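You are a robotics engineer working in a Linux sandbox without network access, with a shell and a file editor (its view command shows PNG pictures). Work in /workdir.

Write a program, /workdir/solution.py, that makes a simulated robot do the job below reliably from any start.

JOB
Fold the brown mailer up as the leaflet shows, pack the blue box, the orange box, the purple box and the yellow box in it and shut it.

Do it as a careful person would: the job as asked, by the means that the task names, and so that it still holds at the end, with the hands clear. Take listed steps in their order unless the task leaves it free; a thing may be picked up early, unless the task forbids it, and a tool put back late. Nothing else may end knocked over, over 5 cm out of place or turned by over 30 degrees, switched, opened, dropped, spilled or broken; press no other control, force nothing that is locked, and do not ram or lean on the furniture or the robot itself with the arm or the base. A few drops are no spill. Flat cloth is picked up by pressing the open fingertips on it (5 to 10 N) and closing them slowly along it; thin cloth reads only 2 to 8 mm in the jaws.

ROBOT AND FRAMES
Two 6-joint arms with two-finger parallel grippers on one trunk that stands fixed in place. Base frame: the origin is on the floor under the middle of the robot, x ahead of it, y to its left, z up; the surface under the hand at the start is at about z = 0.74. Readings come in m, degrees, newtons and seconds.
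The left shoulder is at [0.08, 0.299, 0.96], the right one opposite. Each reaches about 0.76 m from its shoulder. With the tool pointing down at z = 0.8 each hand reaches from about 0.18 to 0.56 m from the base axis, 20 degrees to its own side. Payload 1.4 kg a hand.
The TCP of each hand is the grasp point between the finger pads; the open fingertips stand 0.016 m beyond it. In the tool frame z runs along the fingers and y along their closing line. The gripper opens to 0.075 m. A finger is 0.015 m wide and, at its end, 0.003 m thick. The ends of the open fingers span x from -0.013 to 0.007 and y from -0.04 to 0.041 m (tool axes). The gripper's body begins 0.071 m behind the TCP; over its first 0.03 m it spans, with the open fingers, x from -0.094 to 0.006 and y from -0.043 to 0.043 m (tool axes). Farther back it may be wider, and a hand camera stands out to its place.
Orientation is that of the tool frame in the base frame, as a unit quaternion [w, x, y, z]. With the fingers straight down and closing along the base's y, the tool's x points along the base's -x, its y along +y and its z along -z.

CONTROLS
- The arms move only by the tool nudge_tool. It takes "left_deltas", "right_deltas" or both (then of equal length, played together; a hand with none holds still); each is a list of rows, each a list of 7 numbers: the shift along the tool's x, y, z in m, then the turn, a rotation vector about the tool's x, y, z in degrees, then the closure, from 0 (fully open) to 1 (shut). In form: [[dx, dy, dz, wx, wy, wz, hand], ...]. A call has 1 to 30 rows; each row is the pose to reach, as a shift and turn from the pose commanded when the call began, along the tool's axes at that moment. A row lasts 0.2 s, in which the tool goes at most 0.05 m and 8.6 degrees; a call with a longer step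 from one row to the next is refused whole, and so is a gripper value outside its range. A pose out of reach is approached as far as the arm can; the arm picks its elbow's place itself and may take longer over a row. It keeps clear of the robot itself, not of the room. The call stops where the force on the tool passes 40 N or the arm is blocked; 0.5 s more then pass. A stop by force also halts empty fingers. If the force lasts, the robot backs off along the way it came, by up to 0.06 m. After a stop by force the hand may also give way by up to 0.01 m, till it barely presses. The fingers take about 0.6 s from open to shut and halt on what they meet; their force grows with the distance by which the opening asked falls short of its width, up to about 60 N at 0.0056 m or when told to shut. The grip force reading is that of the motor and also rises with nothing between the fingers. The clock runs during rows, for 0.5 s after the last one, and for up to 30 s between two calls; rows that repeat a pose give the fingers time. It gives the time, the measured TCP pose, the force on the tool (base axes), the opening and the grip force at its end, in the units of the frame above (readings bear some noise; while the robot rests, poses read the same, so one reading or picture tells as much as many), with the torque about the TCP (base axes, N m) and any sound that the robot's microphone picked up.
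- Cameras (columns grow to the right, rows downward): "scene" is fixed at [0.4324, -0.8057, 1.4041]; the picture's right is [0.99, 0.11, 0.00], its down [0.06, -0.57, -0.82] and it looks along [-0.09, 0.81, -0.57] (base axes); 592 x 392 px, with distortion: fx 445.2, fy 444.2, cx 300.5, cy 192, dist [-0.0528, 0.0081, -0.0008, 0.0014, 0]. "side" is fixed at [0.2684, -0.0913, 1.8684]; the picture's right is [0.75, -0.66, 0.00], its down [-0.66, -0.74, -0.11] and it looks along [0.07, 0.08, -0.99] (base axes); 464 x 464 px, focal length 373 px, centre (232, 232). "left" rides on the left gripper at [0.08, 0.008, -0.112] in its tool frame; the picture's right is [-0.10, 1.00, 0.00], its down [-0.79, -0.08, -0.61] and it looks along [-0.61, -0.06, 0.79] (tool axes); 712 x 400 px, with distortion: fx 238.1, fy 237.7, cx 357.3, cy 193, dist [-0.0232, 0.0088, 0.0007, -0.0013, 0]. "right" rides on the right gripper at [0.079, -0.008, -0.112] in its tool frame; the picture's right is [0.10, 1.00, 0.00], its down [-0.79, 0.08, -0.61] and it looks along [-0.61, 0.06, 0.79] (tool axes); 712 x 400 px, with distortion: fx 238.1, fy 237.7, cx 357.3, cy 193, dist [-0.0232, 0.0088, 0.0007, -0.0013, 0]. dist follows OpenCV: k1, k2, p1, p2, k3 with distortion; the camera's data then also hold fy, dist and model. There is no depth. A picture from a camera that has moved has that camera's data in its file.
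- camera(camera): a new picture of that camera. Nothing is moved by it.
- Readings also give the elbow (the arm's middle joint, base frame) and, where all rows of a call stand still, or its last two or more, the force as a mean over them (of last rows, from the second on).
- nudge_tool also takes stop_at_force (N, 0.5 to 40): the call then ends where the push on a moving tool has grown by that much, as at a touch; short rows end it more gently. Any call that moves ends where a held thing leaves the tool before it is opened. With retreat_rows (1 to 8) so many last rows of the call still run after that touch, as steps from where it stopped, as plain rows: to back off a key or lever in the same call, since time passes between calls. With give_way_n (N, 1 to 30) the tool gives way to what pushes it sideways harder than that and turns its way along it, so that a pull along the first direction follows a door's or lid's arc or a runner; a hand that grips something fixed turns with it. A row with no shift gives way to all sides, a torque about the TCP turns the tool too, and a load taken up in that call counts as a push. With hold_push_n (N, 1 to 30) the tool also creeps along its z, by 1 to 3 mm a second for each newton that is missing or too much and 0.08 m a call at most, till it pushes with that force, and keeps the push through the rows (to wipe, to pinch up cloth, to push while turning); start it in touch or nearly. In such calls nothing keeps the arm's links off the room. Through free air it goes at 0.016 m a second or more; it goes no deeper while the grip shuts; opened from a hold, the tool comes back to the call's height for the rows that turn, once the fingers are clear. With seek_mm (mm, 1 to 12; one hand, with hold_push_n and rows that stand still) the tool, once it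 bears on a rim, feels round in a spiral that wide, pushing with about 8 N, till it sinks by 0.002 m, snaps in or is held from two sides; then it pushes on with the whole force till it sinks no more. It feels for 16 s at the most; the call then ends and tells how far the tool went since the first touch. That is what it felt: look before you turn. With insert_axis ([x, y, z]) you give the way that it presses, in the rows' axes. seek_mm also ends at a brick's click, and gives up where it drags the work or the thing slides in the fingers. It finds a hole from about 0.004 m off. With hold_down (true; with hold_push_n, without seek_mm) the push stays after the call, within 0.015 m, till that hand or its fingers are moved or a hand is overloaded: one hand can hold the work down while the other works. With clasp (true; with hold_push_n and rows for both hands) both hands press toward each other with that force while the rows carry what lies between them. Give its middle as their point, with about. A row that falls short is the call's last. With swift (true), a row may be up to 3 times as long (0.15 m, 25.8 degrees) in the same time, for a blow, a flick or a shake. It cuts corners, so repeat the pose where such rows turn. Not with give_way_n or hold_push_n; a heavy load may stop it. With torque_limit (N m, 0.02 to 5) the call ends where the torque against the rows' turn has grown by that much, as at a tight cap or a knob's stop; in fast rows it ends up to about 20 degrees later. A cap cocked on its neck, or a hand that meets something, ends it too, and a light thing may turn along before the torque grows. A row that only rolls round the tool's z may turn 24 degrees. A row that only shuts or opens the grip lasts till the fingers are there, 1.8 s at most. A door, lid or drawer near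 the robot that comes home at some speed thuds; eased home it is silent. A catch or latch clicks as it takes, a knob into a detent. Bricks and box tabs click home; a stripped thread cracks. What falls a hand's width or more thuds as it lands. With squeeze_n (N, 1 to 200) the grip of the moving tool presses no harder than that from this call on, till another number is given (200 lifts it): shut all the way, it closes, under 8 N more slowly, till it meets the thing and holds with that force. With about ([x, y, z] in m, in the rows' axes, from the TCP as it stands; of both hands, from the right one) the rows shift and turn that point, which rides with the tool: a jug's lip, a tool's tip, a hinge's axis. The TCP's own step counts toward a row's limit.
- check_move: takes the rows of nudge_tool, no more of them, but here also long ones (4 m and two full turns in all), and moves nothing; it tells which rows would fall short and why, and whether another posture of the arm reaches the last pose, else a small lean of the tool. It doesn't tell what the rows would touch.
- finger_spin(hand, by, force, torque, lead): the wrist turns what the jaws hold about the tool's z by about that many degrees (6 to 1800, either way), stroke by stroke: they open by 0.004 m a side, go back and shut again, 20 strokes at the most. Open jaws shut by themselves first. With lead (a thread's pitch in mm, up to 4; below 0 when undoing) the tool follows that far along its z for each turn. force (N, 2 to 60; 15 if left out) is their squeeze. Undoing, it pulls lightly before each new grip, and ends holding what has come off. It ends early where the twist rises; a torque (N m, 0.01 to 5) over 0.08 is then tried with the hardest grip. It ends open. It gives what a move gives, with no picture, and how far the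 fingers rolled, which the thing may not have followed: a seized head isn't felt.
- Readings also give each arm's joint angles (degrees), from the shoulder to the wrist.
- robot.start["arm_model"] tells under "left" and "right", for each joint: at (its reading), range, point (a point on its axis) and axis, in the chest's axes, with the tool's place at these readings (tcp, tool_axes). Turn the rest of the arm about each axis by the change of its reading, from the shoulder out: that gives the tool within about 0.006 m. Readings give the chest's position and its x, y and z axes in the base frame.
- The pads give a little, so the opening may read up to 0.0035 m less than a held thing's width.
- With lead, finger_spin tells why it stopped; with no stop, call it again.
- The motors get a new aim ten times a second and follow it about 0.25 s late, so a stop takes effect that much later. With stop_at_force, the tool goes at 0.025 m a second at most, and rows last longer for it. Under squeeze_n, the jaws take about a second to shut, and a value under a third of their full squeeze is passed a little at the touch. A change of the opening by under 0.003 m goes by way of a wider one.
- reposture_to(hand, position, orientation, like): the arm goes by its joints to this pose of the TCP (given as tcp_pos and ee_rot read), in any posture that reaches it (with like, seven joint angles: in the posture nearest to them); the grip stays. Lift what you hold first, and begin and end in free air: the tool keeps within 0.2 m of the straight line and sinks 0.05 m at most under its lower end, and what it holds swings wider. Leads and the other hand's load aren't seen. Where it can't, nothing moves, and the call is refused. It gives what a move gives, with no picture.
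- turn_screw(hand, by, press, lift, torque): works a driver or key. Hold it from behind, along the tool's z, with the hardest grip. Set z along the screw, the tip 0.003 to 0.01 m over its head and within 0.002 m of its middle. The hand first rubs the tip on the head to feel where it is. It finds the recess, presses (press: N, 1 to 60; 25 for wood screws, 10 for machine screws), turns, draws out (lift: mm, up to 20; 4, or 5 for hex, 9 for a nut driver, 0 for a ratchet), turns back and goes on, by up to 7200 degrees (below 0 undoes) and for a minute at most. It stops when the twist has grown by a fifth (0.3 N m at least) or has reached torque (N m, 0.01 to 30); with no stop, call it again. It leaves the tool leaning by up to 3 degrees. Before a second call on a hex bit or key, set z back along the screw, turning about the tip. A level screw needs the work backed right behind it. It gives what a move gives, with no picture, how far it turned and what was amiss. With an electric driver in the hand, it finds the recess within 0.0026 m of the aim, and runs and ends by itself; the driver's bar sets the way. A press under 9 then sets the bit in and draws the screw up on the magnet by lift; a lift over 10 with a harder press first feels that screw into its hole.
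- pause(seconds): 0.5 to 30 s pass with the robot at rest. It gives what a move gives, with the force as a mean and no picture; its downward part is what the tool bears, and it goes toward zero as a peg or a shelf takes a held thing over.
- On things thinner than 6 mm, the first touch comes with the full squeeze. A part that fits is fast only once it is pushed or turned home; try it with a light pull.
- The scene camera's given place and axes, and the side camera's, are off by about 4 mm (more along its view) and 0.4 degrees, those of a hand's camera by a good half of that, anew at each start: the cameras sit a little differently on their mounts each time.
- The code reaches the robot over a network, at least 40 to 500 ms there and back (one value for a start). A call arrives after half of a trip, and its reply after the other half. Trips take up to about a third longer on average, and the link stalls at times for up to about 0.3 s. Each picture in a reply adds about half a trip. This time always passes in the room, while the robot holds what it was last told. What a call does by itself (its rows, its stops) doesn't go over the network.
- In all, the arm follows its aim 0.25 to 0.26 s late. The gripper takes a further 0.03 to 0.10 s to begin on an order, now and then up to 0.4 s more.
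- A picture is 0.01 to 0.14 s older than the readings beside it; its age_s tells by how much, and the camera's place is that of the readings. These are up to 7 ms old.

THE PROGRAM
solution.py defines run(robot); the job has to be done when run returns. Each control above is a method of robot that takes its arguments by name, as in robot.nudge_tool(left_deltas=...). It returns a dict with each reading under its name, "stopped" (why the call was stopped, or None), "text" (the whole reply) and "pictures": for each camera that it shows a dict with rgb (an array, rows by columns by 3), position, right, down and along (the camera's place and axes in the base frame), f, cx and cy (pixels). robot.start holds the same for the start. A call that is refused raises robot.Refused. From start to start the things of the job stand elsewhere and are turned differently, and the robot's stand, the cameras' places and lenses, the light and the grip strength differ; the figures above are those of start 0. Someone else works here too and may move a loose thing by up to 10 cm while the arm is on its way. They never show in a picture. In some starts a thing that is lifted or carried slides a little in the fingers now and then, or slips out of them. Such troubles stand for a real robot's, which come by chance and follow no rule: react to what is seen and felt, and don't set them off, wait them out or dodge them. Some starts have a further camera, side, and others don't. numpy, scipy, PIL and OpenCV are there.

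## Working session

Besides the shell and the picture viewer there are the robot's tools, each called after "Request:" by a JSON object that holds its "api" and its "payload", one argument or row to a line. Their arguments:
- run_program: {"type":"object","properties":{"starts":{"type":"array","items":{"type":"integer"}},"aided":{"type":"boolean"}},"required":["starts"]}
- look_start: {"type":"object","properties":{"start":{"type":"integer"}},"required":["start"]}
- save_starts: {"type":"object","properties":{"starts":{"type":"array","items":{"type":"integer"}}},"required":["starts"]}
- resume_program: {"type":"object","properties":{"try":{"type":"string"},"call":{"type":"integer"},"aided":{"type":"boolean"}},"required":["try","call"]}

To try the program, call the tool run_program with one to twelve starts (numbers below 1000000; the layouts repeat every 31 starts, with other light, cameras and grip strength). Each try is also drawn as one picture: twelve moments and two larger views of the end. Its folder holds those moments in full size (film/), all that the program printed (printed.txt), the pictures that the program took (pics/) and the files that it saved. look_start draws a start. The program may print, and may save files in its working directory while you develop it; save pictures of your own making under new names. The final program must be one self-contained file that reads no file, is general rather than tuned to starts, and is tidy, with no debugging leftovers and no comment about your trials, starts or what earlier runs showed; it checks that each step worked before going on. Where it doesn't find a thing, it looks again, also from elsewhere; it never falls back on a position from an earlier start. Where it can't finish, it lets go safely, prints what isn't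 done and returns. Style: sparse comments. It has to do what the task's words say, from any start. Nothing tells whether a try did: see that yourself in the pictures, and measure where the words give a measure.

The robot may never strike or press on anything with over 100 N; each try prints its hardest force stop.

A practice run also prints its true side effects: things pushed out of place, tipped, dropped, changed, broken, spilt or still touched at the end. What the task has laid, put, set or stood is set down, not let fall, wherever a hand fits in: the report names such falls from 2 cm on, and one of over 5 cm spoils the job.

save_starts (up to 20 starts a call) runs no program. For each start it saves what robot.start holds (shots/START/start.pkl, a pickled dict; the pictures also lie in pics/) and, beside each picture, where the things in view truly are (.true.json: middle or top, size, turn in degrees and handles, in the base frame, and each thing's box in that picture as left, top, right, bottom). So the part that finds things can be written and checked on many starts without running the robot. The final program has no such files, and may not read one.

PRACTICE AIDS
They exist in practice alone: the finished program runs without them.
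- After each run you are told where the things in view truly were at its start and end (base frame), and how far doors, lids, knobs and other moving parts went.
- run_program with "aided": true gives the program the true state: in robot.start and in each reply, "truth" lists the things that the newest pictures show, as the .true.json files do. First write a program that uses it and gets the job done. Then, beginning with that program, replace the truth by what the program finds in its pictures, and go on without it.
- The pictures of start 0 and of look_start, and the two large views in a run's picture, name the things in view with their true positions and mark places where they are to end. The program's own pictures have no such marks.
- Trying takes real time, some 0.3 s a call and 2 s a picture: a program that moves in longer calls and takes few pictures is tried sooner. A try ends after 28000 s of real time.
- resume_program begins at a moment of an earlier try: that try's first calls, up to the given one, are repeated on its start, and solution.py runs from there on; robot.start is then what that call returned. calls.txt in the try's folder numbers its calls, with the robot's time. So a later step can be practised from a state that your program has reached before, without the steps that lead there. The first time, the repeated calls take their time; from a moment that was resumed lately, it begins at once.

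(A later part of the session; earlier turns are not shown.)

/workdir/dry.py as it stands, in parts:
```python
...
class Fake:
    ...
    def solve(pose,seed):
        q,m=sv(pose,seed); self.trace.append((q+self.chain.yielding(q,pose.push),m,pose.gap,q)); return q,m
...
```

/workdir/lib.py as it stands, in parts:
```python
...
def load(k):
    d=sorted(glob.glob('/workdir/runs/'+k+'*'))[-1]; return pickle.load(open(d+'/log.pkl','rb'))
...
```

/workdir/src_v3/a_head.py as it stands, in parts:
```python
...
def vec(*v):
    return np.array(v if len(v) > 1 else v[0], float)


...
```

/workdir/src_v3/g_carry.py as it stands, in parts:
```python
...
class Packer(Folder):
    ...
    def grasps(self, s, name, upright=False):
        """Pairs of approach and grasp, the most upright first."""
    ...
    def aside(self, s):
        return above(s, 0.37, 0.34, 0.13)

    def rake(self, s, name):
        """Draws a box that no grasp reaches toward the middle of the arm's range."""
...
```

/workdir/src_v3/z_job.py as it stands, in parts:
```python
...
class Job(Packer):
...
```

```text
truly, at the start (base frame, m): brown mailer middle [0.39, -0.084, 0.741], turned -55.0 degrees; blue box middle [0.357, 0.266, 0.757], turned 21.0 degrees; brown mailer inside top [0.393, -0.082, 0.743], turned -55.0 degrees; orange box middle [0.407, 0.18, 0.754], turned 171.0 degrees; purple box middle [0.33, -0.422, 0.754], turned -114.0 degrees; yellow box middle [0.542, -0.396, 0.751], turned 27.0 degrees; brown mailer left wall top middle [0.298, 0.049, 0.741], turned to 0.0 degrees (shut 90.0, open 0.0); brown mailer left outer wall middle [0.315, 0.024, 0.741], turned to -0.0 degrees (shut 90.0, open 0.0); brown mailer left inner wall middle [0.281, 0.074, 0.741], turned to 0.0 degrees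 (shut 90.0, open 0.0); brown mailer left front ear middle [0.251, -0.028, 0.741], turned to -0.0 degrees (shut 90.0, open 0.0); brown mailer right front ear middle [0.393, -0.233, 0.741], turned to -0.0 degrees (shut 90.0, open 0.0); brown mailer left back ear middle [0.387, 0.066, 0.741], turned to 0.0 degrees (shut 90.0, open 0.0); brown mailer right outer wall middle [0.464, -0.192, 0.741], turned to -0.0 degrees (shut 90.0, open 0.0); brown mailer right wall top middle [0.482, -0.217, 0.741], turned to 0.0 degrees (shut 90.0, open 0.0); brown mailer front wall middle [0.321, -0.131, 0.741], turned to 0.0 degrees (shut 90.0, open 0.0); brown mailer right inner wall middle [0.499, -0.242, 0.741], turned to 0.0 degrees (shut 90.0, open 0.0)
truly, at the end (base frame, m): brown mailer middle [0.403, -0.002, 0.741], turned -90.0 degrees; blue box middle [0.382, 0.029, 0.76], turned -91.0 degrees; brown mailer inside top [0.407, -0.002, 0.743], turned -90.0 degrees; orange box middle [0.427, 0.034, 0.757], turned 91.0 degrees; purple box middle [0.428, -0.044, 0.757], turned -91.0 degrees; yellow box middle [0.382, -0.054, 0.754], turned 90.0 degrees; brown mailer left wall top middle [0.403, 0.098, 0.796], turned to 93.0 degrees (shut 90.0, open 0.0); brown mailer right wall top middle [0.402, -0.102, 0.796], turned to 93.0 degrees (shut 90.0, open 0.0); brown mailer right outer wall middle [0.402, -0.106, 0.769], turned to 89.5 degrees (shut 90.0, open 0.0); brown mailer left outer wall middle [0.403, 0.101, 0.769], turned to 89.5 degrees (shut 90.0, open 0.0); brown mailer right lid wing middle [0.402, -0.094, 0.774], turned to 88.9 degrees (shut 90.0, open 0.0); brown mailer left lid wing middle [0.403, 0.089, 0.774], turned to 91.3 degrees (shut 90.0, open 0.0);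 brown mailer right inner wall middle [0.402, -0.098, 0.769], turned to 86.2 degrees (shut 90.0, open 0.0); brown mailer left inner wall middle [0.403, 0.094, 0.769], turned to 86.3 degrees (shut 90.0, open 0.0); brown mailer lid middle [0.403, -0.002, 0.794], turned to 91.0 degrees (shut 90.0, open 0.0); brown mailer front wall middle [0.346, -0.002, 0.769], turned to 89.0 degrees (shut 90.0, open 0.0)
truly, parts that move: brown mailer left wall top turns from 90 (shut) to 0 (open) degrees: 0 at the start, 0 to 101 on the way, 93 at the end; brown mailer left outer wall turns from 90 (shut) to 0 (open) degrees: -0 at the start, -0.1 to 90.4 on the way, 89.5 at the end; brown mailer left inner wall turns from 90 (shut) to 0 (open) degrees: 0 at the start, -5.3 to 111 on the way, 86.3 at the end; brown mailer left front ear turns from 90 (shut) to 0 (open) degrees: -0 at the start, -78.9 to 148.2 on the way, 89.5 at the end; brown mailer right front ear turns from 90 (shut) to 0 (open) degrees: -0 at the start, -78.9 to 154.1 on the way, 89.5 at the end; brown mailer left back ear turns from 90 (shut) to 0 (open) degrees: 0 at the start, -78.8 to 153.3 on the way, 89.5 at the end; brown mailer right outer wall turns from 90 (shut) to 0 (open) degrees: -0 at the start, -1.2 to 90.5 on the way, 89.5 at the end; brown mailer right wall top turns from 90 (shut) to 0 (open) degrees: 0 at the start, 0 to 102.6 on the way, 93 at the end

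start 115: the program ran to its end; ended at 1509 s after 649 calls; force stops 0; side effects: none; picture: runs/109_start115/film.png
truly, at the start (base frame, m): brown mailer middle [0.335, -0.052, 0.741], turned -53.0 degrees; blue box middle [0.368, 0.373, 0.757], turned -17.0 degrees; brown mailer inside top [0.339, -0.05, 0.743], turned -53.0 degrees; orange box middle [0.507, 0.266, 0.754], turned -105.0 degrees; purple box middle [0.263, -0.328, 0.754], turned -60.0 degrees; yellow box middle [0.603, -0.243, 0.751], turned -134.0 degrees; brown mailer left back ear middle [0.327, 0.097, 0.741], turned to 0.0 degrees (shut 90.0, open 0.0); brown mailer left outer wall middle [0.257, 0.053, 0.741], turned to -0.0 degrees (shut 90.0, open 0.0); brown mailer left wall top middle [0.238, 0.077, 0.741], turned to 0.0 degrees (shut 90.0, open 0.0); brown mailer left inner wall middle [0.22, 0.101, 0.741], turned to 0.0 degrees (shut 90.0, open 0.0); brown mailer left lid wing middle [0.402, 0.138, 0.741], turned to 0.0 degrees (shut 90.0, open 0.0); brown mailer back wall middle [0.403, -0.002, 0.741], turned to -0.0 degrees (shut 90.0, open 0.0); brown mailer left front ear middle [0.194, -0.002, 0.741], turned to -0.0 degrees (shut 90.0, open 0.0); brown mailer lid middle [0.469, 0.047, 0.741], turned to -0.0 degrees (shut 90.0, open 0.0); brown mailer front wall middle [0.268, -0.103, 0.741], turned to 0.0 degrees (shut 90.0, open 0.0); brown mailer right front ear middle [0.344, -0.202, 0.741], turned to -0.0 degrees (shut 90.0, open 0.0)
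truly, at the end (base frame, m): brown mailer middle [0.399, 0.001, 0.741], turned -91.0 degrees; blue box middle [0.379, 0.033, 0.76], turned -91.0 degrees; brown mailer inside top [0.403, 0.001, 0.743], turned -91.0 degrees; orange box middle [0.425, 0.04, 0.757], turned -90.0 degrees; purple box middle [0.424, -0.037, 0.757], turned -91.0 degrees; brown mailer right wall top middle [0.398, -0.099, 0.796], turned to 92.5 degrees (shut 90.0, open 0.0); brown mailer left wall top middle [0.4, 0.102, 0.796], turned to 91.8 degrees (shut 90.0, open 0.0); brown mailer right outer wall middle [0.398, -0.102, 0.769], turned to 89.5 degrees (shut 90.0, open 0.0); brown mailer right lid wing middle [0.398, -0.091, 0.774], turned to 89.5 degrees (shut 90.0, open 0.0); brown mailer right inner wall middle [0.398, -0.095, 0.769], turned to 86.8 degrees (shut 90.0, open 0.0); brown mailer left outer wall middle [0.4, 0.105, 0.769], turned to 89.5 degrees (shut 90.0, open 0.0); brown mailer left lid wing middle [0.4, 0.094, 0.774], turned to 89.3 degrees (shut 90.0, open 0.0); brown mailer left inner wall middle [0.4, 0.098, 0.769], turned to 87.5 degrees (shut 90.0, open 0.0); brown mailer lid middle [0.399, 0.001, 0.794], turned to 91.0 degrees (shut 90.0, open 0.0); brown mailer front wall middle [0.342, 0.002, 0.769], turned to 89.0 degrees (shut 90.0, open 0.0); brown mailer tuck flap middle [0.345, 0.002, 0.768], turned to 88.6 degrees (shut 90.0, open 0.0)
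truly, parts that move: brown mailer left back ear turns from 90 (shut) to 0 (open) degrees: 0 at the start, -78.8 to 150.6 on the way, 89.5 at the end; brown mailer left outer wall turns from 90 (shut) to 0 (open) degrees: -0 at the start, -0.1 to 90.4 on the way, 89.5 at the end; brown mailer left wall top turns from 90 (shut) to 0 (open) degrees: 0 at the start, 0 to 98.5 on the way, 91.8 at the end; brown mailer left inner wall turns from 90 (shut) to 0 (open) degrees: 0 at the start, -2.5 to 104.9 on the way, 87.5 at the end; brown mailer left lid wing turns from 90 (shut) to 0 (open) degrees: 0 at the start, -0.2 to 164.4 on the way, 89.3 at the end; brown mailer back wall turns from 90 (shut) to 0 (open) degrees: -0 at the start, -0 to 162.7 on the way, 91.4 at the end; brown mailer left front ear turns from 90 (shut) to 0 (open) degrees: -0 at the start, -78.8 to 148.6 on the way, 89.5 at the end; brown mailer lid turns from 90 (shut) to 0 (open) degrees: -0 at the start, -47.5 to 91.1 on the way, 91 at the end

start 116: the program ran to its end; ended at 1465 s after 652 calls; force stops 0; side effects: none; picture: runs/109_start116/film.png
truly, at the start (base frame, m): brown mailer middle [0.471, 0.045, 0.741], turned -92.0 degrees; blue box middle [0.462, 0.346, 0.757], turned -92.0 degrees; brown mailer inside top [0.475, 0.044, 0.743], turned -92.0 degrees; orange box middle [0.62, 0.262, 0.754], turned 72.0 degrees; purple box middle [0.554, -0.219, 0.754], turned -12.0 degrees; yellow box middle [0.661, -0.149, 0.751], turned -161.0 degrees; brown mailer left front ear middle [0.392, 0.172, 0.741], turned to -0.0 degrees (shut 90.0, open 0.0); brown mailer left outer wall middle [0.475, 0.175, 0.741], turned to -0.0 degrees (shut 90.0, open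 0.0); brown mailer left wall top middle [0.476, 0.206, 0.741], turned to 0.0 degrees (shut 90.0, open 0.0); brown mailer left inner wall middle [0.477, 0.237, 0.741], turned to 0.0 degrees (shut 90.0, open 0.0); brown mailer front wall middle [0.387, 0.047, 0.741], turned to 0.0 degrees (shut 90.0, open 0.0); brown mailer left back ear middle [0.557, 0.167, 0.741], turned to 0.0 degrees (shut 90.0, open 0.0); brown mailer back wall middle [0.555, 0.042, 0.741], turned to -0.0 degrees (shut 90.0, open 0.0); brown mailer right front ear middle [0.384, -0.078, 0.741], turned to -0.0 degrees (shut 90.0, open 0.0); brown mailer left lid wing middle [0.642, 0.151, 0.741], turned to 0.0 degrees (shut 90.0, open 0.0); brown mailer right outer wall middle [0.467, -0.086, 0.741], turned to -0.0 degrees (shut 90.0, open 0.0)
truly, at the end (base frame, m): brown mailer middle [0.406, -0.004, 0.741], turned -90.0 degrees; blue box middle [0.387, 0.03, 0.76], turned -89.0 degrees; brown mailer inside top [0.41, -0.004, 0.743], turned -90.0 degrees; orange box middle [0.431, 0.035, 0.757], turned 90.0 degrees; purple box middle [0.431, -0.044, 0.757], turned 89.0 degrees; brown mailer left wall top middle [0.407, 0.096, 0.796], turned to 92.0 degrees (shut 90.0, open 0.0); brown mailer right wall top middle [0.405, -0.104, 0.796], turned to 92.3 degrees (shut 90.0, open 0.0); brown mailer left outer wall middle [0.407, 0.1, 0.769], turned to 89.5 degrees (shut 90.0, open 0.0); brown mailer right outer wall middle [0.405, -0.107, 0.769], turned to 89.5 degrees (shut 90.0, open 0.0); brown mailer left lid wing middle [0.407, 0.088, 0.774], turned to 89.7 degrees (shut 90.0, open 0.0); brown mailer left inner wall middle [0.407, 0.092, 0.769], turned to 87.3 degrees (shut 90.0, open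 0.0); brown mailer right lid wing middle [0.405, -0.096, 0.774], turned to 90.4 degrees (shut 90.0, open 0.0); brown mailer right inner wall middle [0.405, -0.1, 0.769], turned to 87.0 degrees (shut 90.0, open 0.0); brown mailer lid middle [0.406, -0.004, 0.794], turned to 91.0 degrees (shut 90.0, open 0.0); brown mailer front wall middle [0.349, -0.003, 0.769], turned to 89.0 degrees (shut 90.0, open 0.0); brown mailer tuck flap middle [0.352, -0.003, 0.768], turned to 88.6 degrees (shut 90.0, open 0.0)
truly, parts that move: brown mailer left front ear turns from 90 (shut) to 0 (open) degrees: -0 at the start, -78.9 to 148 on the way, 89.5 at the end; brown mailer left outer wall turns from 90 (shut) to 0 (open) degrees: -0 at the start, -2.3 to 90.5 on the way, 89.5 at the end; brown mailer left wall top turns from 90 (shut) to 0 (open) degrees: 0 at the start, 0 to 100.4 on the way, 92 at the end; brown mailer left inner wall turns from 90 (shut) to 0 (open) degrees: 0 at the start, -3.3 to 108.5 on the way, 87.3 at the end; brown mailer front wall turns from 90 (shut) to 0 (open) degrees: 0 at the start, 0 to 161.3 on the way, 89 at the end; brown mailer left back ear turns from 90 (shut) to 0 (open) degrees: 0 at the start, -78.5 to 148 on the way, 89.5 at the end; brown mailer back wall turns from 90 (shut) to 0 (open) degrees: -0 at the start, -0 to 162.3 on the way, 91.4 at the end; brown mailer right front ear turns from 90 (shut) to 0 (open) degrees: -0 at the start, -78.9 to 151.3 on the way, 89.5 at the end

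start 117: the program ran to its end; ended at 1274 s after 632 calls; force stops 0; side effects: none; picture: runs/109_start117/film.png
truly, at the start (base frame, m): brown mailer middle [0.465, -0.056, 0.741], turned -130.0 degrees; blue box middle [0.383, 0.2, 0.757], turned 48.0 degrees; brown mailer inside top [0.468, -0.059, 0.743], turned -130.0 degrees; orange box middle [0.504, 0.227, 0.754], turned -76.0 degrees; purple box middle [0.337, -0.33, 0.754], turned 138.0 degrees; yellow box middle [0.512, -0.368, 0.751], turned -176.0 degrees; brown mailer right inner wall middle [0.342, -0.204, 0.741], turned to 0.0 degrees (shut 90.0, open 0.0); brown mailer right wall top middle [0.361, -0.18, 0.741], turned to 0.0 degrees (shut 90.0, open 0.0); brown mailer right back ear middle [0.449, -0.205, 0.741], turned to 0.0 degrees (shut 90.0, open 0.0); brown mailer right outer wall middle [0.381, -0.157, 0.741], turned to -0.0 degrees (shut 90.0, open 0.0); brown mailer right lid wing middle [0.522, -0.249, 0.741], turned to 0.0 degrees (shut 90.0, open 0.0); brown mailer right front ear middle [0.322, -0.099, 0.741], turned to -0.0 degrees (shut 90.0, open 0.0); brown mailer back wall middle [0.53, -0.11, 0.741], turned to -0.0 degrees (shut 90.0, open 0.0); brown mailer lid middle [0.593, -0.163, 0.741], turned to -0.0 degrees (shut 90.0, open 0.0); brown mailer front wall middle [0.401, -0.002, 0.741], turned to 0.0 degrees (shut 90.0, open 0.0); brown mailer tuck flap middle [0.653, -0.213, 0.741], turned to -0.0 degrees (shut 90.0, open 0.0)
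truly, at the end (base frame, m): brown mailer middle [0.406, -0.001, 0.741], turned -92.0 degrees; blue box middle [0.388, 0.03, 0.76], turned 88.0 degrees; brown mailer inside top [0.41, -0.002, 0.743], turned -92.0 degrees; orange box middle [0.431, 0.038, 0.757], turned -91.0 degrees; purple box middle [0.428, -0.04, 0.757], turned -92.0 degrees; yellow box middle [0.383, -0.054, 0.754], turned -92.0 degrees; brown mailer right wall top middle [0.403, -0.102, 0.796], turned to 92.2 degrees (shut 90.0, open 0.0); brown mailer left wall top middle [0.408, 0.099, 0.796], turned to 91.6 degrees (shut 90.0, open 0.0); brown mailer right outer wall middle [0.403, -0.105, 0.769], turned to 89.5 degrees (shut 90.0, open 0.0); brown mailer right lid wing middle [0.403, -0.093, 0.774], turned to 89.9 degrees (shut 90.0, open 0.0); brown mailer right inner wall middle [0.403, -0.098, 0.769], turned to 87.0 degrees (shut 90.0, open 0.0); brown mailer left outer wall middle [0.408, 0.102, 0.769], turned to 89.5 degrees (shut 90.0, open 0.0); brown mailer left lid wing middle [0.408, 0.091, 0.774], turned to 88.9 degrees (shut 90.0, open 0.0); brown mailer left inner wall middle [0.408, 0.095, 0.769], turned to 87.7 degrees (shut 90.0, open 0.0); brown mailer lid middle [0.406, -0.001, 0.794], turned to 91.0 degrees (shut 90.0, open 0.0); brown mailer front wall middle [0.349, 0.0, 0.769], turned to 89.0 degrees (shut 90.0, open 0.0)
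truly, parts that move: brown mailer right inner wall turns from 90 (shut) to 0 (open) degrees: 0 at the start, -4.7 to 110.5 on the way, 87 at the end; brown mailer right wall top turns from 90 (shut) to 0 (open) degrees: 0 at the start, 0 to 99.5 on the way, 92.2 at the end; brown mailer right back ear turns from 90 (shut) to 0 (open) degrees: 0 at the start, -78.8 to 148.7 on the way, 89.5 at the end; brown mailer right outer wall turns from 90 (shut) to 0 (open) degrees: -0 at the start, -0.2 to 90.4 on the way, 89.5 at the end; brown mailer right lid wing turns from 90 (shut) to 0 (open) degrees: 0 at the start, 0 to 164.6 on the way, 89.9 at the end; brown mailer right front ear turns from 90 (shut) to 0 (open) degrees: -0 at the start, -78.9 to 151.7 on the way, 89.5 at the end; brown mailer back wall turns from 90 (shut) to 0 (open) degrees: -0 at the start, -0 to 162.4 on the way, 91.4 at the end; brown mailer lid turns from 90 (shut) to 0 (open) degrees: -0 at the start, -47.3 to 91.1 on the way, 91 at the end
```

```bash
cd /workdir && cp solution.py final_v2.py && python3 inside.py 109 | tail -20; cat inside.py; ls runs/109_start111 runs/109_start111/pics | head -150 | tr '\n' ' '; cut -c1-150 runs/109_start111/calls.txt | sed -n 35,110p
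```

```text
import sys,glob,cv2,numpy as np
T=[]
for d in sorted(glob.glob('runs/'+sys.argv[1]+'*')):
    P=sorted(glob.glob(d+'/pics/*_right.png'),key=lambda p:int(p.split('/')[-1].split('_')[0]))
    a=cv2.imread(P[-4])[0:260,200:500]; b=cv2.imread(P[-2])[0:260,200:500]
    im=np.vstack([a,b]); cv2.putText(im,d.split('start')[1],(5,22),0,.8,(0,0,255),2); T.append(im)
while len(T)%5: T.append(T[0]*0)
cv2.imwrite('v/a.png',np.vstack([np.hstack(T[i:i+5]) for i in range(0,len(T),5)]))
runs/109_start111: calls.txt film film.png pics printed.txt solution.py  runs/109_start111/pics: 000_left.json 000_left.png 000_right.json 000_right.png 000_scene.json 000_scene.png 000_side.json 000_side.png 006_left.json 006_left.png 007_right.json 007_right.png 008_scene.json 008_scene.png 009_side.json 009_side.png 012_left.json 012_left.png 013_right.json 013_right.png 017_left.json 017_left.png 018_right.json 018_right.png 022_left.json 022_left.png 023_right.json 023_right.png 027_left.json 027_left.png 028_right.json 028_right.png 032_left.json 032_left.png 033_right.json 033_right.png 037_left.json 037_left.png 038_right.json 038_right.png 042_left.json 042_left.png 043_right.json 043_right.png 049_right.json 049_right.png 067_right.json 067_right.png 072_left.json 072_left.png 073_right.json 073_right.png 074_scene.json 074_scene.png 075_side.json 075_side.png 080_left.json 080_left.png 081_right.json 081_right.png 082_scene.json 082_scene.png 083_side.json 083_side.png 088_left.json 088_left.png 089_right.json 089_right.png 090_scene.json 090_scene.png 091_side.json 091_side.png 096_left.json 096_left.png 097_right.json 097_right.png 098_scene.json 098_scene.png 099_side.json 099_side.png 104_left.json 104_left.png 105_right.json 105_right.png 106_scene.json 106_scene.png 107_side.json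 107_side.png 114_left.json 114_left.png 115_right.json 115_right.png 116_scene.json 116_scene.png 117_side.json 117_side.png 121_left.json 121_left.png 122_right.json 122_right.png 123_scene.json 123_scene.png 124_side.json 124_side.png 128_left.json 128_left.png 129_right.json 129_right.png 130_scene.json 130_scene.png 131_side.json 131_side.png 135_left.json 135_left.png 136_right.json 136_right.png 137_scene.json 137_scene.png 138_side.json 138_side.png 142_left.json 142_left.png 143_right.json 143_right.png 144_scene.json 144_scene.png 145_side.json 145_side.png 149_left.json 149_left.png 150_right.json 150_right.png 151_scene.json 151_scene.png 152_side.json 152_side.png 159_left.json 159_left.png 160_right.json 160_right.png 161_scene.json 35 38.8 s camera
36 39.0 s camera
37 47.6 s nudge_tool
38 48.4 s nudge_tool
39 50.3 s nudge_tool
40 51.5 s pause
41 51.6 s camera
42 52.9 s nudge_tool
43 54.6 s nudge_tool
44 57.2 s nudge_tool
45 59.7 s nudge_tool
46 61.1 s nudge_tool
47 62.5 s nudge_tool
48 64.0 s nudge_tool
49 66.2 s nudge_tool
50 67.8 s nudge_tool
51 68.7 s nudge_tool
52 69.5 s nudge_tool
53 73.0 s nudge_tool
54 74.2 s pause
55 74.4 s camera
56 77.5 s nudge_tool
57 80.2 s nudge_tool
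58 81.4 s pause
59 81.5 s camera
60 81.7 s camera
61 81.8 s camera
62 82.0 s camera
63 84.0 s nudge_tool
64 87.0 s nudge_tool
65 88.2 s pause
66 88.3 s camera
67 88.5 s camera
68 88.7 s camera
69 88.8 s camera
70 90.7 s nudge_tool
71 93.2 s nudge_tool
72 94.4 s pause
73 94.5 s camera
74 94.7 s camera
75 94.9 s camera
76 95.0 s camera
77 96.9 s nudge_tool
78 99.4 s nudge_tool
79 100.6 s pause
80 100.7 s camera
81 100.9 s camera
82 101.1 s camera
83 101.2 s camera
84 103.2 s nudge_tool
85 105.6 s nudge_tool
86 106.8 s pause
87 106.9 s camera
88 107.3 s camera
89 107.4 s camera
90 107.6 s camera
91 109.5 s nudge_tool
92 111.4 s nudge_tool
93 112.2 s nudge_tool
94 114.7 s nudge_tool
95 115.8 s pause
96 115.9 s camera
97 116.1 s camera
98 116.3 s camera
99 116.4 s camera
100 118.3 s nudge_tool
101 120.8 s nudge_tool
102 122.0 s pause
103 122.1 s camera
104 122.3 s camera
105 122.5 s camera
106 122.6 s camera
107 124.5 s nudge_tool
108 127.0 s nudge_tool
109 128.2 s pause
110 128.3 s camera
```

View /workdir/runs/109_start111/film.png

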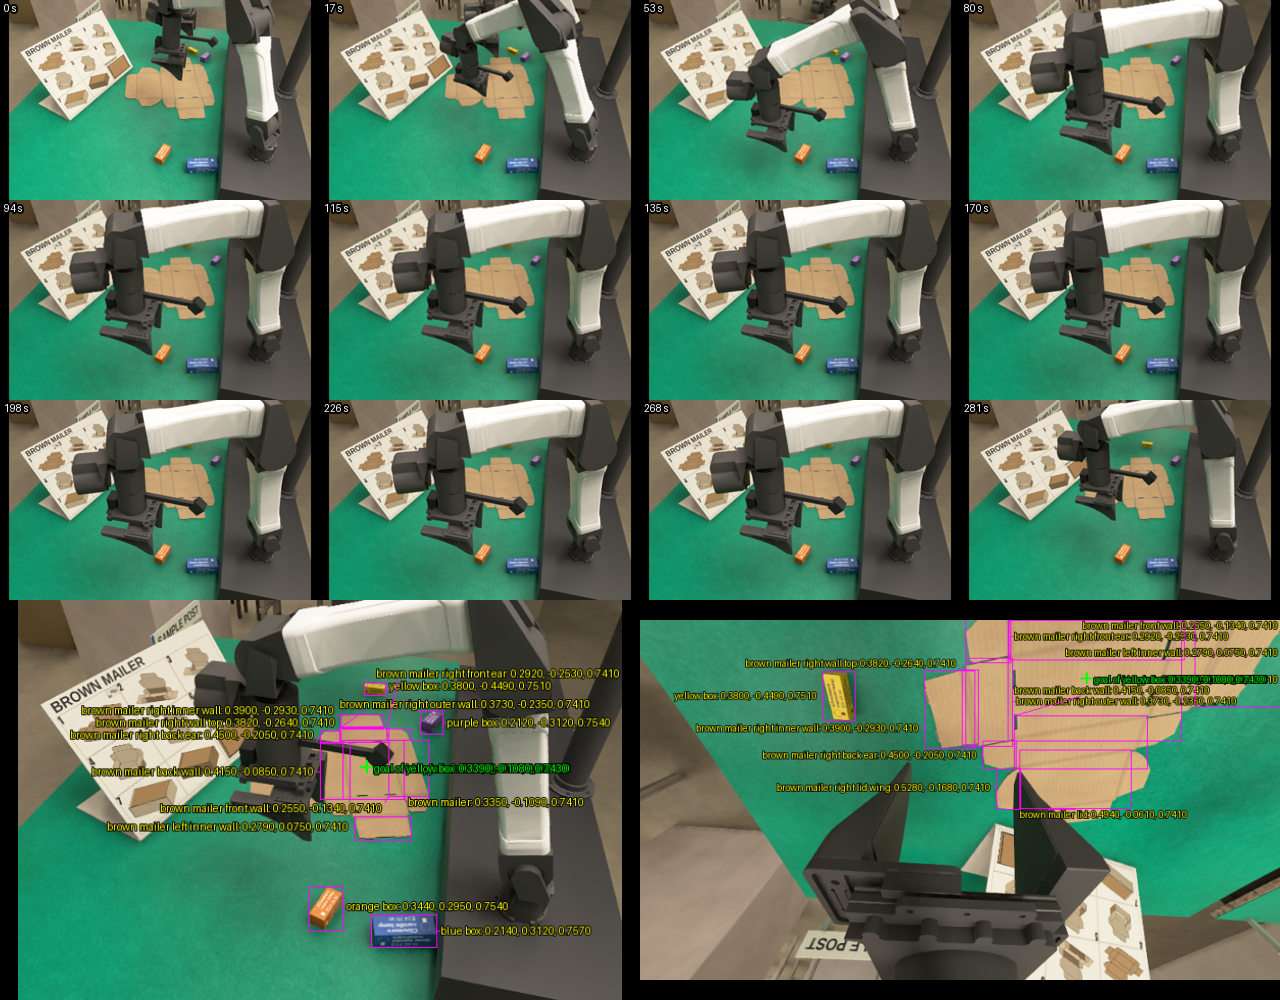

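View /workdir/v/a.png

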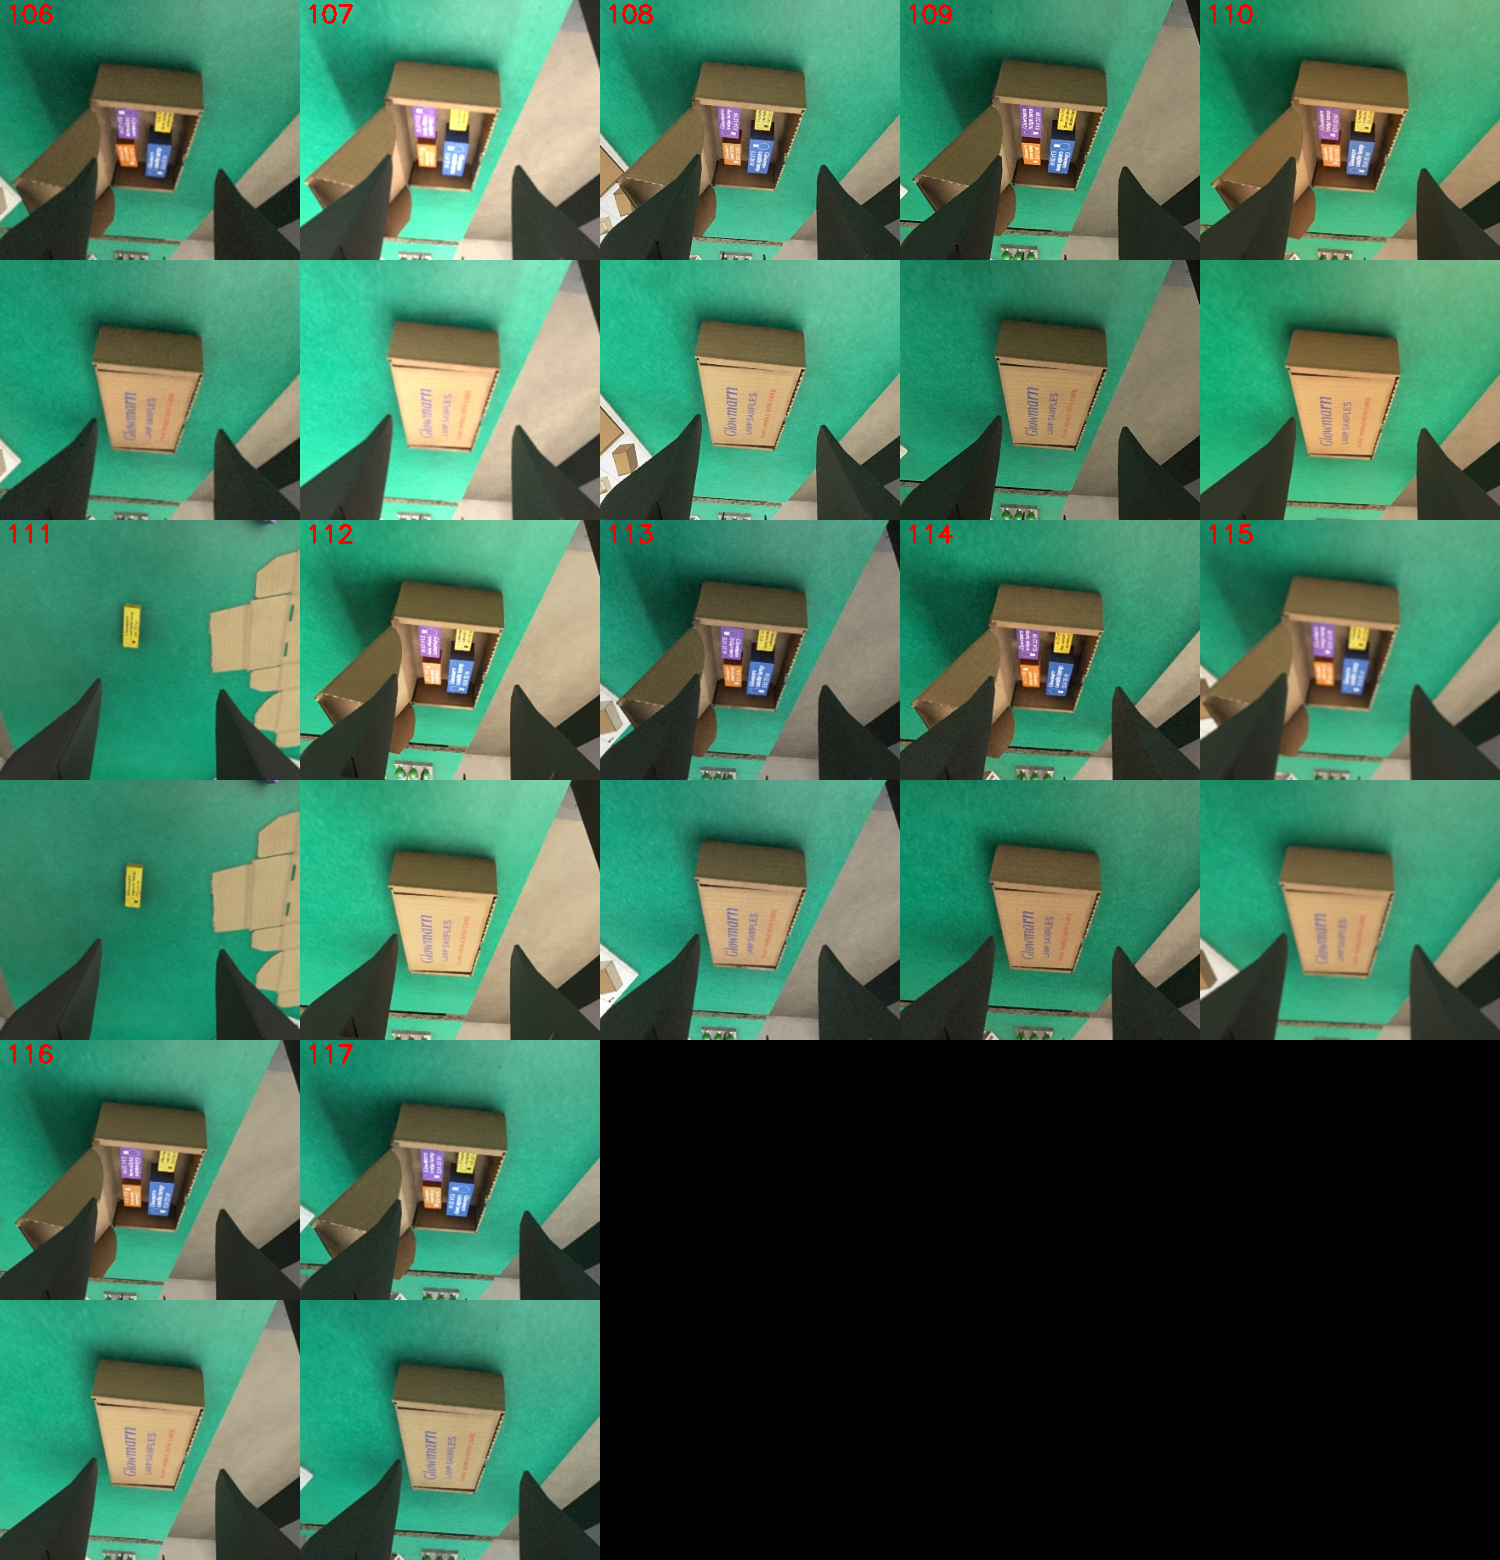

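```bash
cd /workdir && ls; cat dry.py | head -60; cat build.py; ls src; cat ed.py; ls shots | tr '\n' ' '
```

```text
agr.py
all
an
ang.py
blk.py
build.py
drift.py
dry.py
ed.py
ev.py
exp
final_v1.py
final_v2.py
fit0.py
fit1.py
fit2.py
fit3.py
fit4.py
fl
fm
full.txt
geo.py
inside.py
jumps.py
lg
lib.py
mont.py
p.py
pics
rect.py
replay.py
rp
rs.py
runs
sh.py
shots
slides.py
solution.py
src
src_v1
src_v2
src_v3
start0
t1.py
t10.py
t11.py
t12.py
t13.py
t14.py
t15.py
t16.py
t17.py
t18.py
t19.py
t2.py
t20.py
t21.py
t22.py
t23.py
t24.py
t3.py
t30.py
t31.py
t32.py
t33.py
t4.py
t5.py
t6.py
t7.py
t8.py
t9.py
t_loc.py
t_top.py
v
"""dry.py exp [x y yaw] : kinematic dry run of exp body"""
from lib import *
from scipy.spatial import cKDTree
import io
def cyl(a,b,r,n=10,d=.012):
    a,b=vec(a),vec(b);z=unit(b-a);x=unit(np.cross(z,[.3,.5,.81]));y=np.cross(z,x);t=np.linspace(0,2*np.pi,n,endpoint=False)
    ring=np.outer(np.cos(t),x)+np.outer(np.sin(t),y)
    return np.vstack([a+(b-a)*k+r*ring for k in np.linspace(0,1,int(np.linalg.norm(b-a)/d)+2)]+[a+.5*r*ring,b+.5*r*ring])
def hand_pts(gap,s):
    F=[]
    for d in np.arange(0,78,4.):
        lo=-8-.66*d; th=3+.25*d
        for x in np.linspace(lo,7,int((7-lo)/5)+1):
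            for k in(-1,1): F+=[(x,k*gap/2,-d),(x,k*(gap/2+th),-d)]
    Bd=[(x,y,z) for x in np.linspace(-94,6,11) for y in np.linspace(-43,43,9) for z in(-87,-101)]
    o=np.vstack([vec(Bd)*MM,cyl((-.044,0,-.1),(-.044,0,-.21),.03),cyl((-.02,0,-.128),(.088,-s*.008,-.128),.013,6,.008)])
    return vec(F)*MM,o
def arm_pts(ch,q,gap,s):
    p,R,ax,pt=ch.fk(q);F,H=hand_pts(gap,s)
    A=np.vstack([cyl(pt[4]+.01*ax[4],pt[4]-.06*ax[4],.031),cyl(pt[3]-.035*ax[3],pt[3]+.035*ax[3],.033),cyl(pt[3],pt[4]-.03*ax[4],.03),cyl(pt[2],pt[3],.033),cyl(pt[2]-.04*ax[2],pt[2]+.04*ax[2],.04)])
    return F@R.T+p,H@R.T+p,A,cyl(pt[1],pt[2],.035)
def boxd(P,lo,hi): return np.linalg.norm(np.maximum(0,np.maximum(vec(lo)-P,P-vec(hi))),axis=1).min()
import os; VERB=os.environ.get('F')
CO,_v,_u=np.nonzero(MASKS[:,::3,::3]); CP=np.c_[_u*3-300,_v*3-300,0*_u+1.5]*MM
class Fake:
    Refused=RuntimeError
    def __init__(s,n=16):
        s.start=pickle.load(open(f'shots/{n}/start.pkl','rb')); s.rep=dict(s.start); s.n=0; s.T={}; s.A=__import__('collections').defaultdict(lambda:90); s.frames=[]; s.quiet=False; s.out=s.keep=None; s.marks={}
    def say(s,*a):
        if not s.quiet: print(*a)
    def mark(s,n): s.say('== mark',n)
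    def tr(s): return ''
    def pause(s,**k): return dict(s.rep,text="")
    def nudge_tool(s,**kw):
        s.n+=1; r=s.rig; bad=[]; arms={}
        for k,a in r.arm.items():
            rows=kw.get(a.name+'_deltas')
            if rows:
                d=np.diff(np.vstack([np.zeros(7),rows]),axis=0)
                Rs=[np.eye(3)]+[expm(np.radians(w[3:6])) for w in rows]
                if np.linalg.norm(d[:,:3],axis=1).max()>.05 or max(np.linalg.norm(logm(u.T@v)) for u,v in zip(Rs,Rs[1:]))>.15: bad.append('LONGROW')
                m=max(a.trace,key=lambda t:t[1])
                if m[1]>.001: bad.append('%s MISS %.0f q%s'%(a.name,m[1]*1000,np.degrees(m[0]).round()))
                lim=min(min((t[0]-a.chain.low).min(),(a.chain.high-t[0]).min()) for t in a.trace)
                if lim<.06 and m[1]<=.001: bad.append('%s LIMIT'%a.name)
                ld=np.degrees(a.chain.yielding(a.aim,a.goal.push))
                ld=abs(np.degrees(a.lead(a.goal.push))).max()/(abs(ld).max()+1e-9)
                if 0<ld<.93: bad.append('LEAD%.2f'%ld)
                arms[k]=a.trace; a.trace=[]
                s.rep[a.name+'_joint angles']=np.insert(np.degrees(a.aim),2,0); s.rep[a.name+'_finger_gap']=a.goal.gap*MM
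        n=max(map(len,arms.values())); da=dc=dt=9; fr_=0; touch={}; tree=cKDTree(r.belief.shape().place(CO,CP))
        for i in sorted(set(list(range(0,n,3))+[n-1])):
            P={k:arm_pts(a.chain,*( (arms[k][i][0],arms[k][i][2]) if k in arms else (a.sent,a.goal.gap)),k) for k,a in r.arm.items()}
            d_,ix=cKDTree(np.vstack(P[1])).query(np.vstack(P[-1]),distance_upper_bound=.06)
            if d_.min()<da: da=d_.min(); wh='%s%s'%(r.local(np.vstack(P[-1])[d_.argmin()]).round(),r.local(np.vstack(P[1])[ix[d_.argmin()]]).round())
            for k in arms:
                dc=min(dc,boxd(np.vstack(P[k][:3]),(-.08,-.44,.80),(.168,.44,.85))); P[k]=arm_pts(r.arm[k].chain,arms[k][i][3],arms[k][i][2],k)
                for j,lim in((0,float(VERB or 3)*MM),(1,.012),(2,.015)):
                    d,ix=tree.query(P[k][j],distance_upper_bound=lim)
                    for o in set(CO[ix[d<lim]]):
import sys,glob,pickle,base64
exp=sys.argv[1]
src=''.join(open(f).read().strip()+'\n\n\n' for f in sorted(glob.glob('src/?_*.py')))
if exp=='final':
    open('solution.py','w').write(src.rstrip()+'\n');sys.exit()
state=None
if len(sys.argv)>2:
    ms=[]
    for p,k in zip(sys.argv[2::2],sys.argv[3::2]):
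      for d in glob.glob('runs/'+p+('' if 'start' in p else '*')):
        m=pickle.load(open(d+'/log.pkl','rb'))[1].get(k)
        if m: ms.append(m); print(d,'call',m[0])
    state=base64.b64encode(pickle.dumps(ms)).decode()
src+=open('src/dev.py').read()+open('exp/common.py').read()+open(f'exp/{exp}.py').read()+f'\ndef run(robot):\n    dev_run(robot,globals().get("Job",Rig),body,{state!r})\n'
compile(src,'solution.py','exec');open('solution.py','w').write(src)
a_head.py
b_chain.py
base0.py
c_model.py
d_vision.py
dev.py
e_rig.py
f_fold.py
g_carry.py
kin0.py
z_job.py
def sub(f,a,b,n=1):
    p='src/'+f+'.py'; s=open(p).read(); assert s.count(a)==n,(f,a[:60],s.count(a)); open(p,'w').write(s.replace(a,b))
def func(f,name,new):
    import re
    p='src/'+f+'.py'; s=open(p).read(); m=re.search(r'^( *)def %s\(.*\n(?:\1 .*\n|\n(?=\1 ))*'%name,s+'\n'*(not s.endswith('\n')),re.M); assert m,name
    open(p,'w').write(s[:m.start()]+(new.strip('\n')+'\n' if new else '')+s[m.end()+(not new):])
0 1 10 11 12 13 14 15 16 17 18 19 2 20 21 22 23 24 25 26 27 28 29 3 30 4 5 6 7 8 9 
```

```bash
cd /workdir && cat lib.py | head -30; sed -n 60,100p dry.py; cat > cov.py <<'E'
from lib import *
import time
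class Rb:
    Refused=RuntimeError
    start=pickle.load(open('shots/18/start.pkl','rb'))
j=Job(Rb())
s=1
j.arm[s].aim=j.arm[s].solve(j.aside(s),j.arm[s].aim)[0]
print(np.degrees(j.arm[s].chain.low),np.degrees(j.arm[s].chain.high))
class Went(Exception):pass
def go(*a,**k): raise Went
j.go=go
name=sys.argv[1]
for x in eval(sys.argv[2]):
    row=''
    for y in eval(sys.argv[3]):
        for yaw in range(0,180,30):
            j.boxes={name:vec(x,-y,yaw)}
            g=next(j.grasps(s,name),None)
            if g: row+='G'
            else:
                try: j.rake(s,name); row+='.'
                except Went: row+='r'
        row+=' '
    print(x,row,flush=True)
E
time python3 cov.py purple "[.2,.215,.23,.25]" "[.05,.15,.25,.31,.38,.45,.52]"
```

```text
import pickle,glob,zlib,time,sys
for _f in sorted(glob.glob('/workdir/src/?_*.py')): exec(compile(open(_f).read(),_f,'exec'))
exec(open('/workdir/src/dev.py').read())
def load(k):
    d=sorted(glob.glob('/workdir/runs/'+k+'*'))[-1]; return pickle.load(open(d+'/log.pkl','rb'))
def getview(V):
    n,d,blob,tr=V; v=View.__new__(View); v.__dict__.update(d); v.rgb=cv2.imdecode(d['rgb'],1).astype(np.float32); return v,restore(globals().get('Job',Rig),blob,None),tr
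def overlay(v,B,k=2,crop=None):
    im=cv2.resize(v.rgb.astype(np.uint8),None,fx=k,fy=k,interpolation=cv2.INTER_CUBIC)[...,::-1].copy(); B.seat(v); sh=B.shape()
    for i in range(len(NAMES)): cv2.polylines(im,[np.round(((v.project(sh.corners(i))+.5)*k-.5)*8).astype(np.int32)],True,(0,0,255),1,cv2.LINE_AA,3)
    return im[crop[1]*k:crop[3]*k,crop[0]*k:crop[2]*k] if crop else im
                    for o in set(CO[ix[d<lim]]):
                        if j or VERB: key='LR'[k>0]+'fha'[j]+':'+nm(NAMES[o]); touch[key]=min(touch.get(key,9),d[d<lim][CO[ix[d<lim]]==o].min())
                A_=np.vstack(P[k][:3]); fr_=max(fr_,(A_[:,0]-(A_[:,2]-TABLE)*.55).max())
                dt=min(dt,np.vstack(P[k][1:3])[:,2].min()-TABLE)
        if da<.05: bad.append('arms %.0f %s'%(da*1000,wh))
        if dc<.035: bad.append('chest %.0f'%(dc*1000))
        if fr_>float(os.environ.get('FAR',9)): bad.append('far %.0f'%(fr_*1000))
        if dt<.015: bad.append('table %.0f'%(dt*1000))
        bad+=['%s %.0f'%(k,v*1000) for k,v in touch.items()]
        s.frames.append((P,r.belief.x.copy()))
        if bad:
            fr=[f for f in traceback.extract_stack() if f.name not in('move','mv','mv2','nudge_tool','go','both','call','track','pin','unpin')][-1]
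            s.warn=getattr(s,'warn',0)+1
            if s.warn<400: print(s.n,'%s:%d'%(fr.name,fr.lineno),*bad)
        s.rep.update(text='',stopped=None); return s.rep
def _rows(self,poses,f=Arm.rows):
    self.trace=[];sv=self.solve
    def solve(pose,seed):
        q,m=sv(pose,seed); self.trace.append((q+self.chain.yielding(q,pose.push),m,pose.gap,q)); return q,m
    self.solve=solve; o=f(self,poses); del self.solve; return o
Arm.rows=_rows
def draw(r,calls,out='v/a.png'):
    from mont import mont
    ims=[]
    for c in calls:
        P,x=r.robot.frames[c-1]; r.belief.x=x; sh=r.belief.shape()
        L=lambda p:(p-vec(*x[:2],TABLE))@expm(Z*x[2])/MM
        for i,j,oy in((0,1,270),(0,2,370),(1,2,370)):
            im=np.full((400,500,3),255,np.uint8); px=lambda p:np.round(L(p)[:,[i,j]]*[1,-1]+[250,oy]).astype(np.int32)
            for k,col in((-1,(200,100,0)),(1,(0,0,200))):
                for u,v in px(np.vstack(P[k])): cv2.circle(im,(int(u),int(v)),1,col,-1)
            for n,o in enumerate(OUTLINE): cv2.polylines(im,[px(sh.place(n,np.c_[o,0*o[:,0]+1.5]*MM))],True,(0,120,0),1,cv2.LINE_AA)
            cv2.putText(im,str(c),(3,14),0,.5,(0,0,0)); ims.append(im)
    mont(ims,3,.8,out)
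def make(x=.38,y=0,yaw=-90):
    global D
    D=Fake(); r=D.rig=globals().get('Job',Rig)(D); r.belief.x[:3]=(x,y,np.radians(yaw))
    r.look=lambda *a,**k:200; r.view=lambda *a:None
    for s,a in r.arm.items():
        a.q=a.solve(r.at(s,170,0,100,-45,20),a.q)[0]; D.rep[a.name+'_joint angles']=np.insert(np.degrees(a.q),2,0); a.adopt()
    return r
[-148.  -88.    2.  -88.    2. -118.] [173. 118. 175.  88. 178. 118.]
0.2 GG.G.G GG.G.G GG.G.G GG.G.G GG.G.G GGGGGG GGGGGG 
0.215 GGGGGG GGGGGG GGGGGG GGGGGG GGGGGG GGGGGG GGGGGG 
0.23 GGGGGG GGGGGG GGGGGG GGGGGG GGGGGG GGGGGG GGGGGG 
0.25 GGGGGG GGGGGG GGGGGG GGGGGG GGGGGG GGGGGG GGGGGG 
real	0m10.862s
user	0m10.858s
sys	0m0.104s
```

```bash
cd /workdir && cat > t40.py <<'E'
import json,glob
import numpy as np
L=[]
for n in range(31):
    d={}
    for f in glob.glob(f'shots/{n}/pics/*.true.json'):
        t=json.load(open(f))
        t=t if isinstance(t,list) else t.get('things',t)
        for o in t:
            if o['name'].endswith(' box'): d[o['name']]=o
    for k,o in d.items(): L.append((o['middle'][0],o['middle'][1],n,k,o.get('turn',o.get('turn_deg'))))
L.sort()
for l in L[:22]: print(l)
print()
for l in L[-8:]: print(l)
print()
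for l in sorted(L,key=lambda l:abs(l[1]))[-8:]: print(l)
print()
for l in sorted(L,key=lambda l:abs(l[1]))[:8]: print(l)
E
python3 t40.py
```

```text
Traceback (most recent call last):
  File "/workdir/t40.py", line 11, in <module>
    for k,o in d.items(): L.append((o['middle'][0],o['middle'][1],n,k,o.get('turn',o.get('turn_deg'))))
                                    ~^^^^^^^^^^
KeyError: 'middle'
```

```bash
cd /workdir && python3 -c "
import json;t=json.load(open('shots/18/pics/000_scene.true.json'));print([o for o in t if o['name'].endswith(' box')][:1])"; sed -i "s/o\['middle'\]/o[K]/g; s/^L=\[\]/L=[];import sys;K=sys.argv[1]/" t40.py
```

```text
Traceback (most recent call last):
  File "<string>", line 2, in <module>
    import json;t=json.load(open('shots/18/pics/000_scene.true.json'));print([o for o in t if o['name'].endswith(' box')][:1])
                                                                                              ~^^^^^^^^
TypeError: string indices must be integers, not 'str'
```

```bash
cd /workdir && python3 -c "
import json;t=json.load(open('shots/18/pics/000_scene.true.json'));print([o for o in t['things'] if o['name'].endswith(' box')][:1])"; python3 t40.py center 2>&1 | tail -50; grep -n "table" full.txt | head -5
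```

```text
[{'name': 'blue box', 'centre': [0.214, 0.312, 0.757], 'size': [0.096, 0.035, 0.035], 'yaw': 15.0, 'tilt': 0, 'foot_top_z': [0.74, 0.775], 'box': [333, 290, 365, 307]}]
Traceback (most recent call last):
  File "/workdir/t40.py", line 11, in <module>
    for k,o in d.items(): L.append((o[K][0],o[K][1],n,k,o.get('turn',o.get('turn_deg'))))
                                    ~^^^
KeyError: 'center'
```

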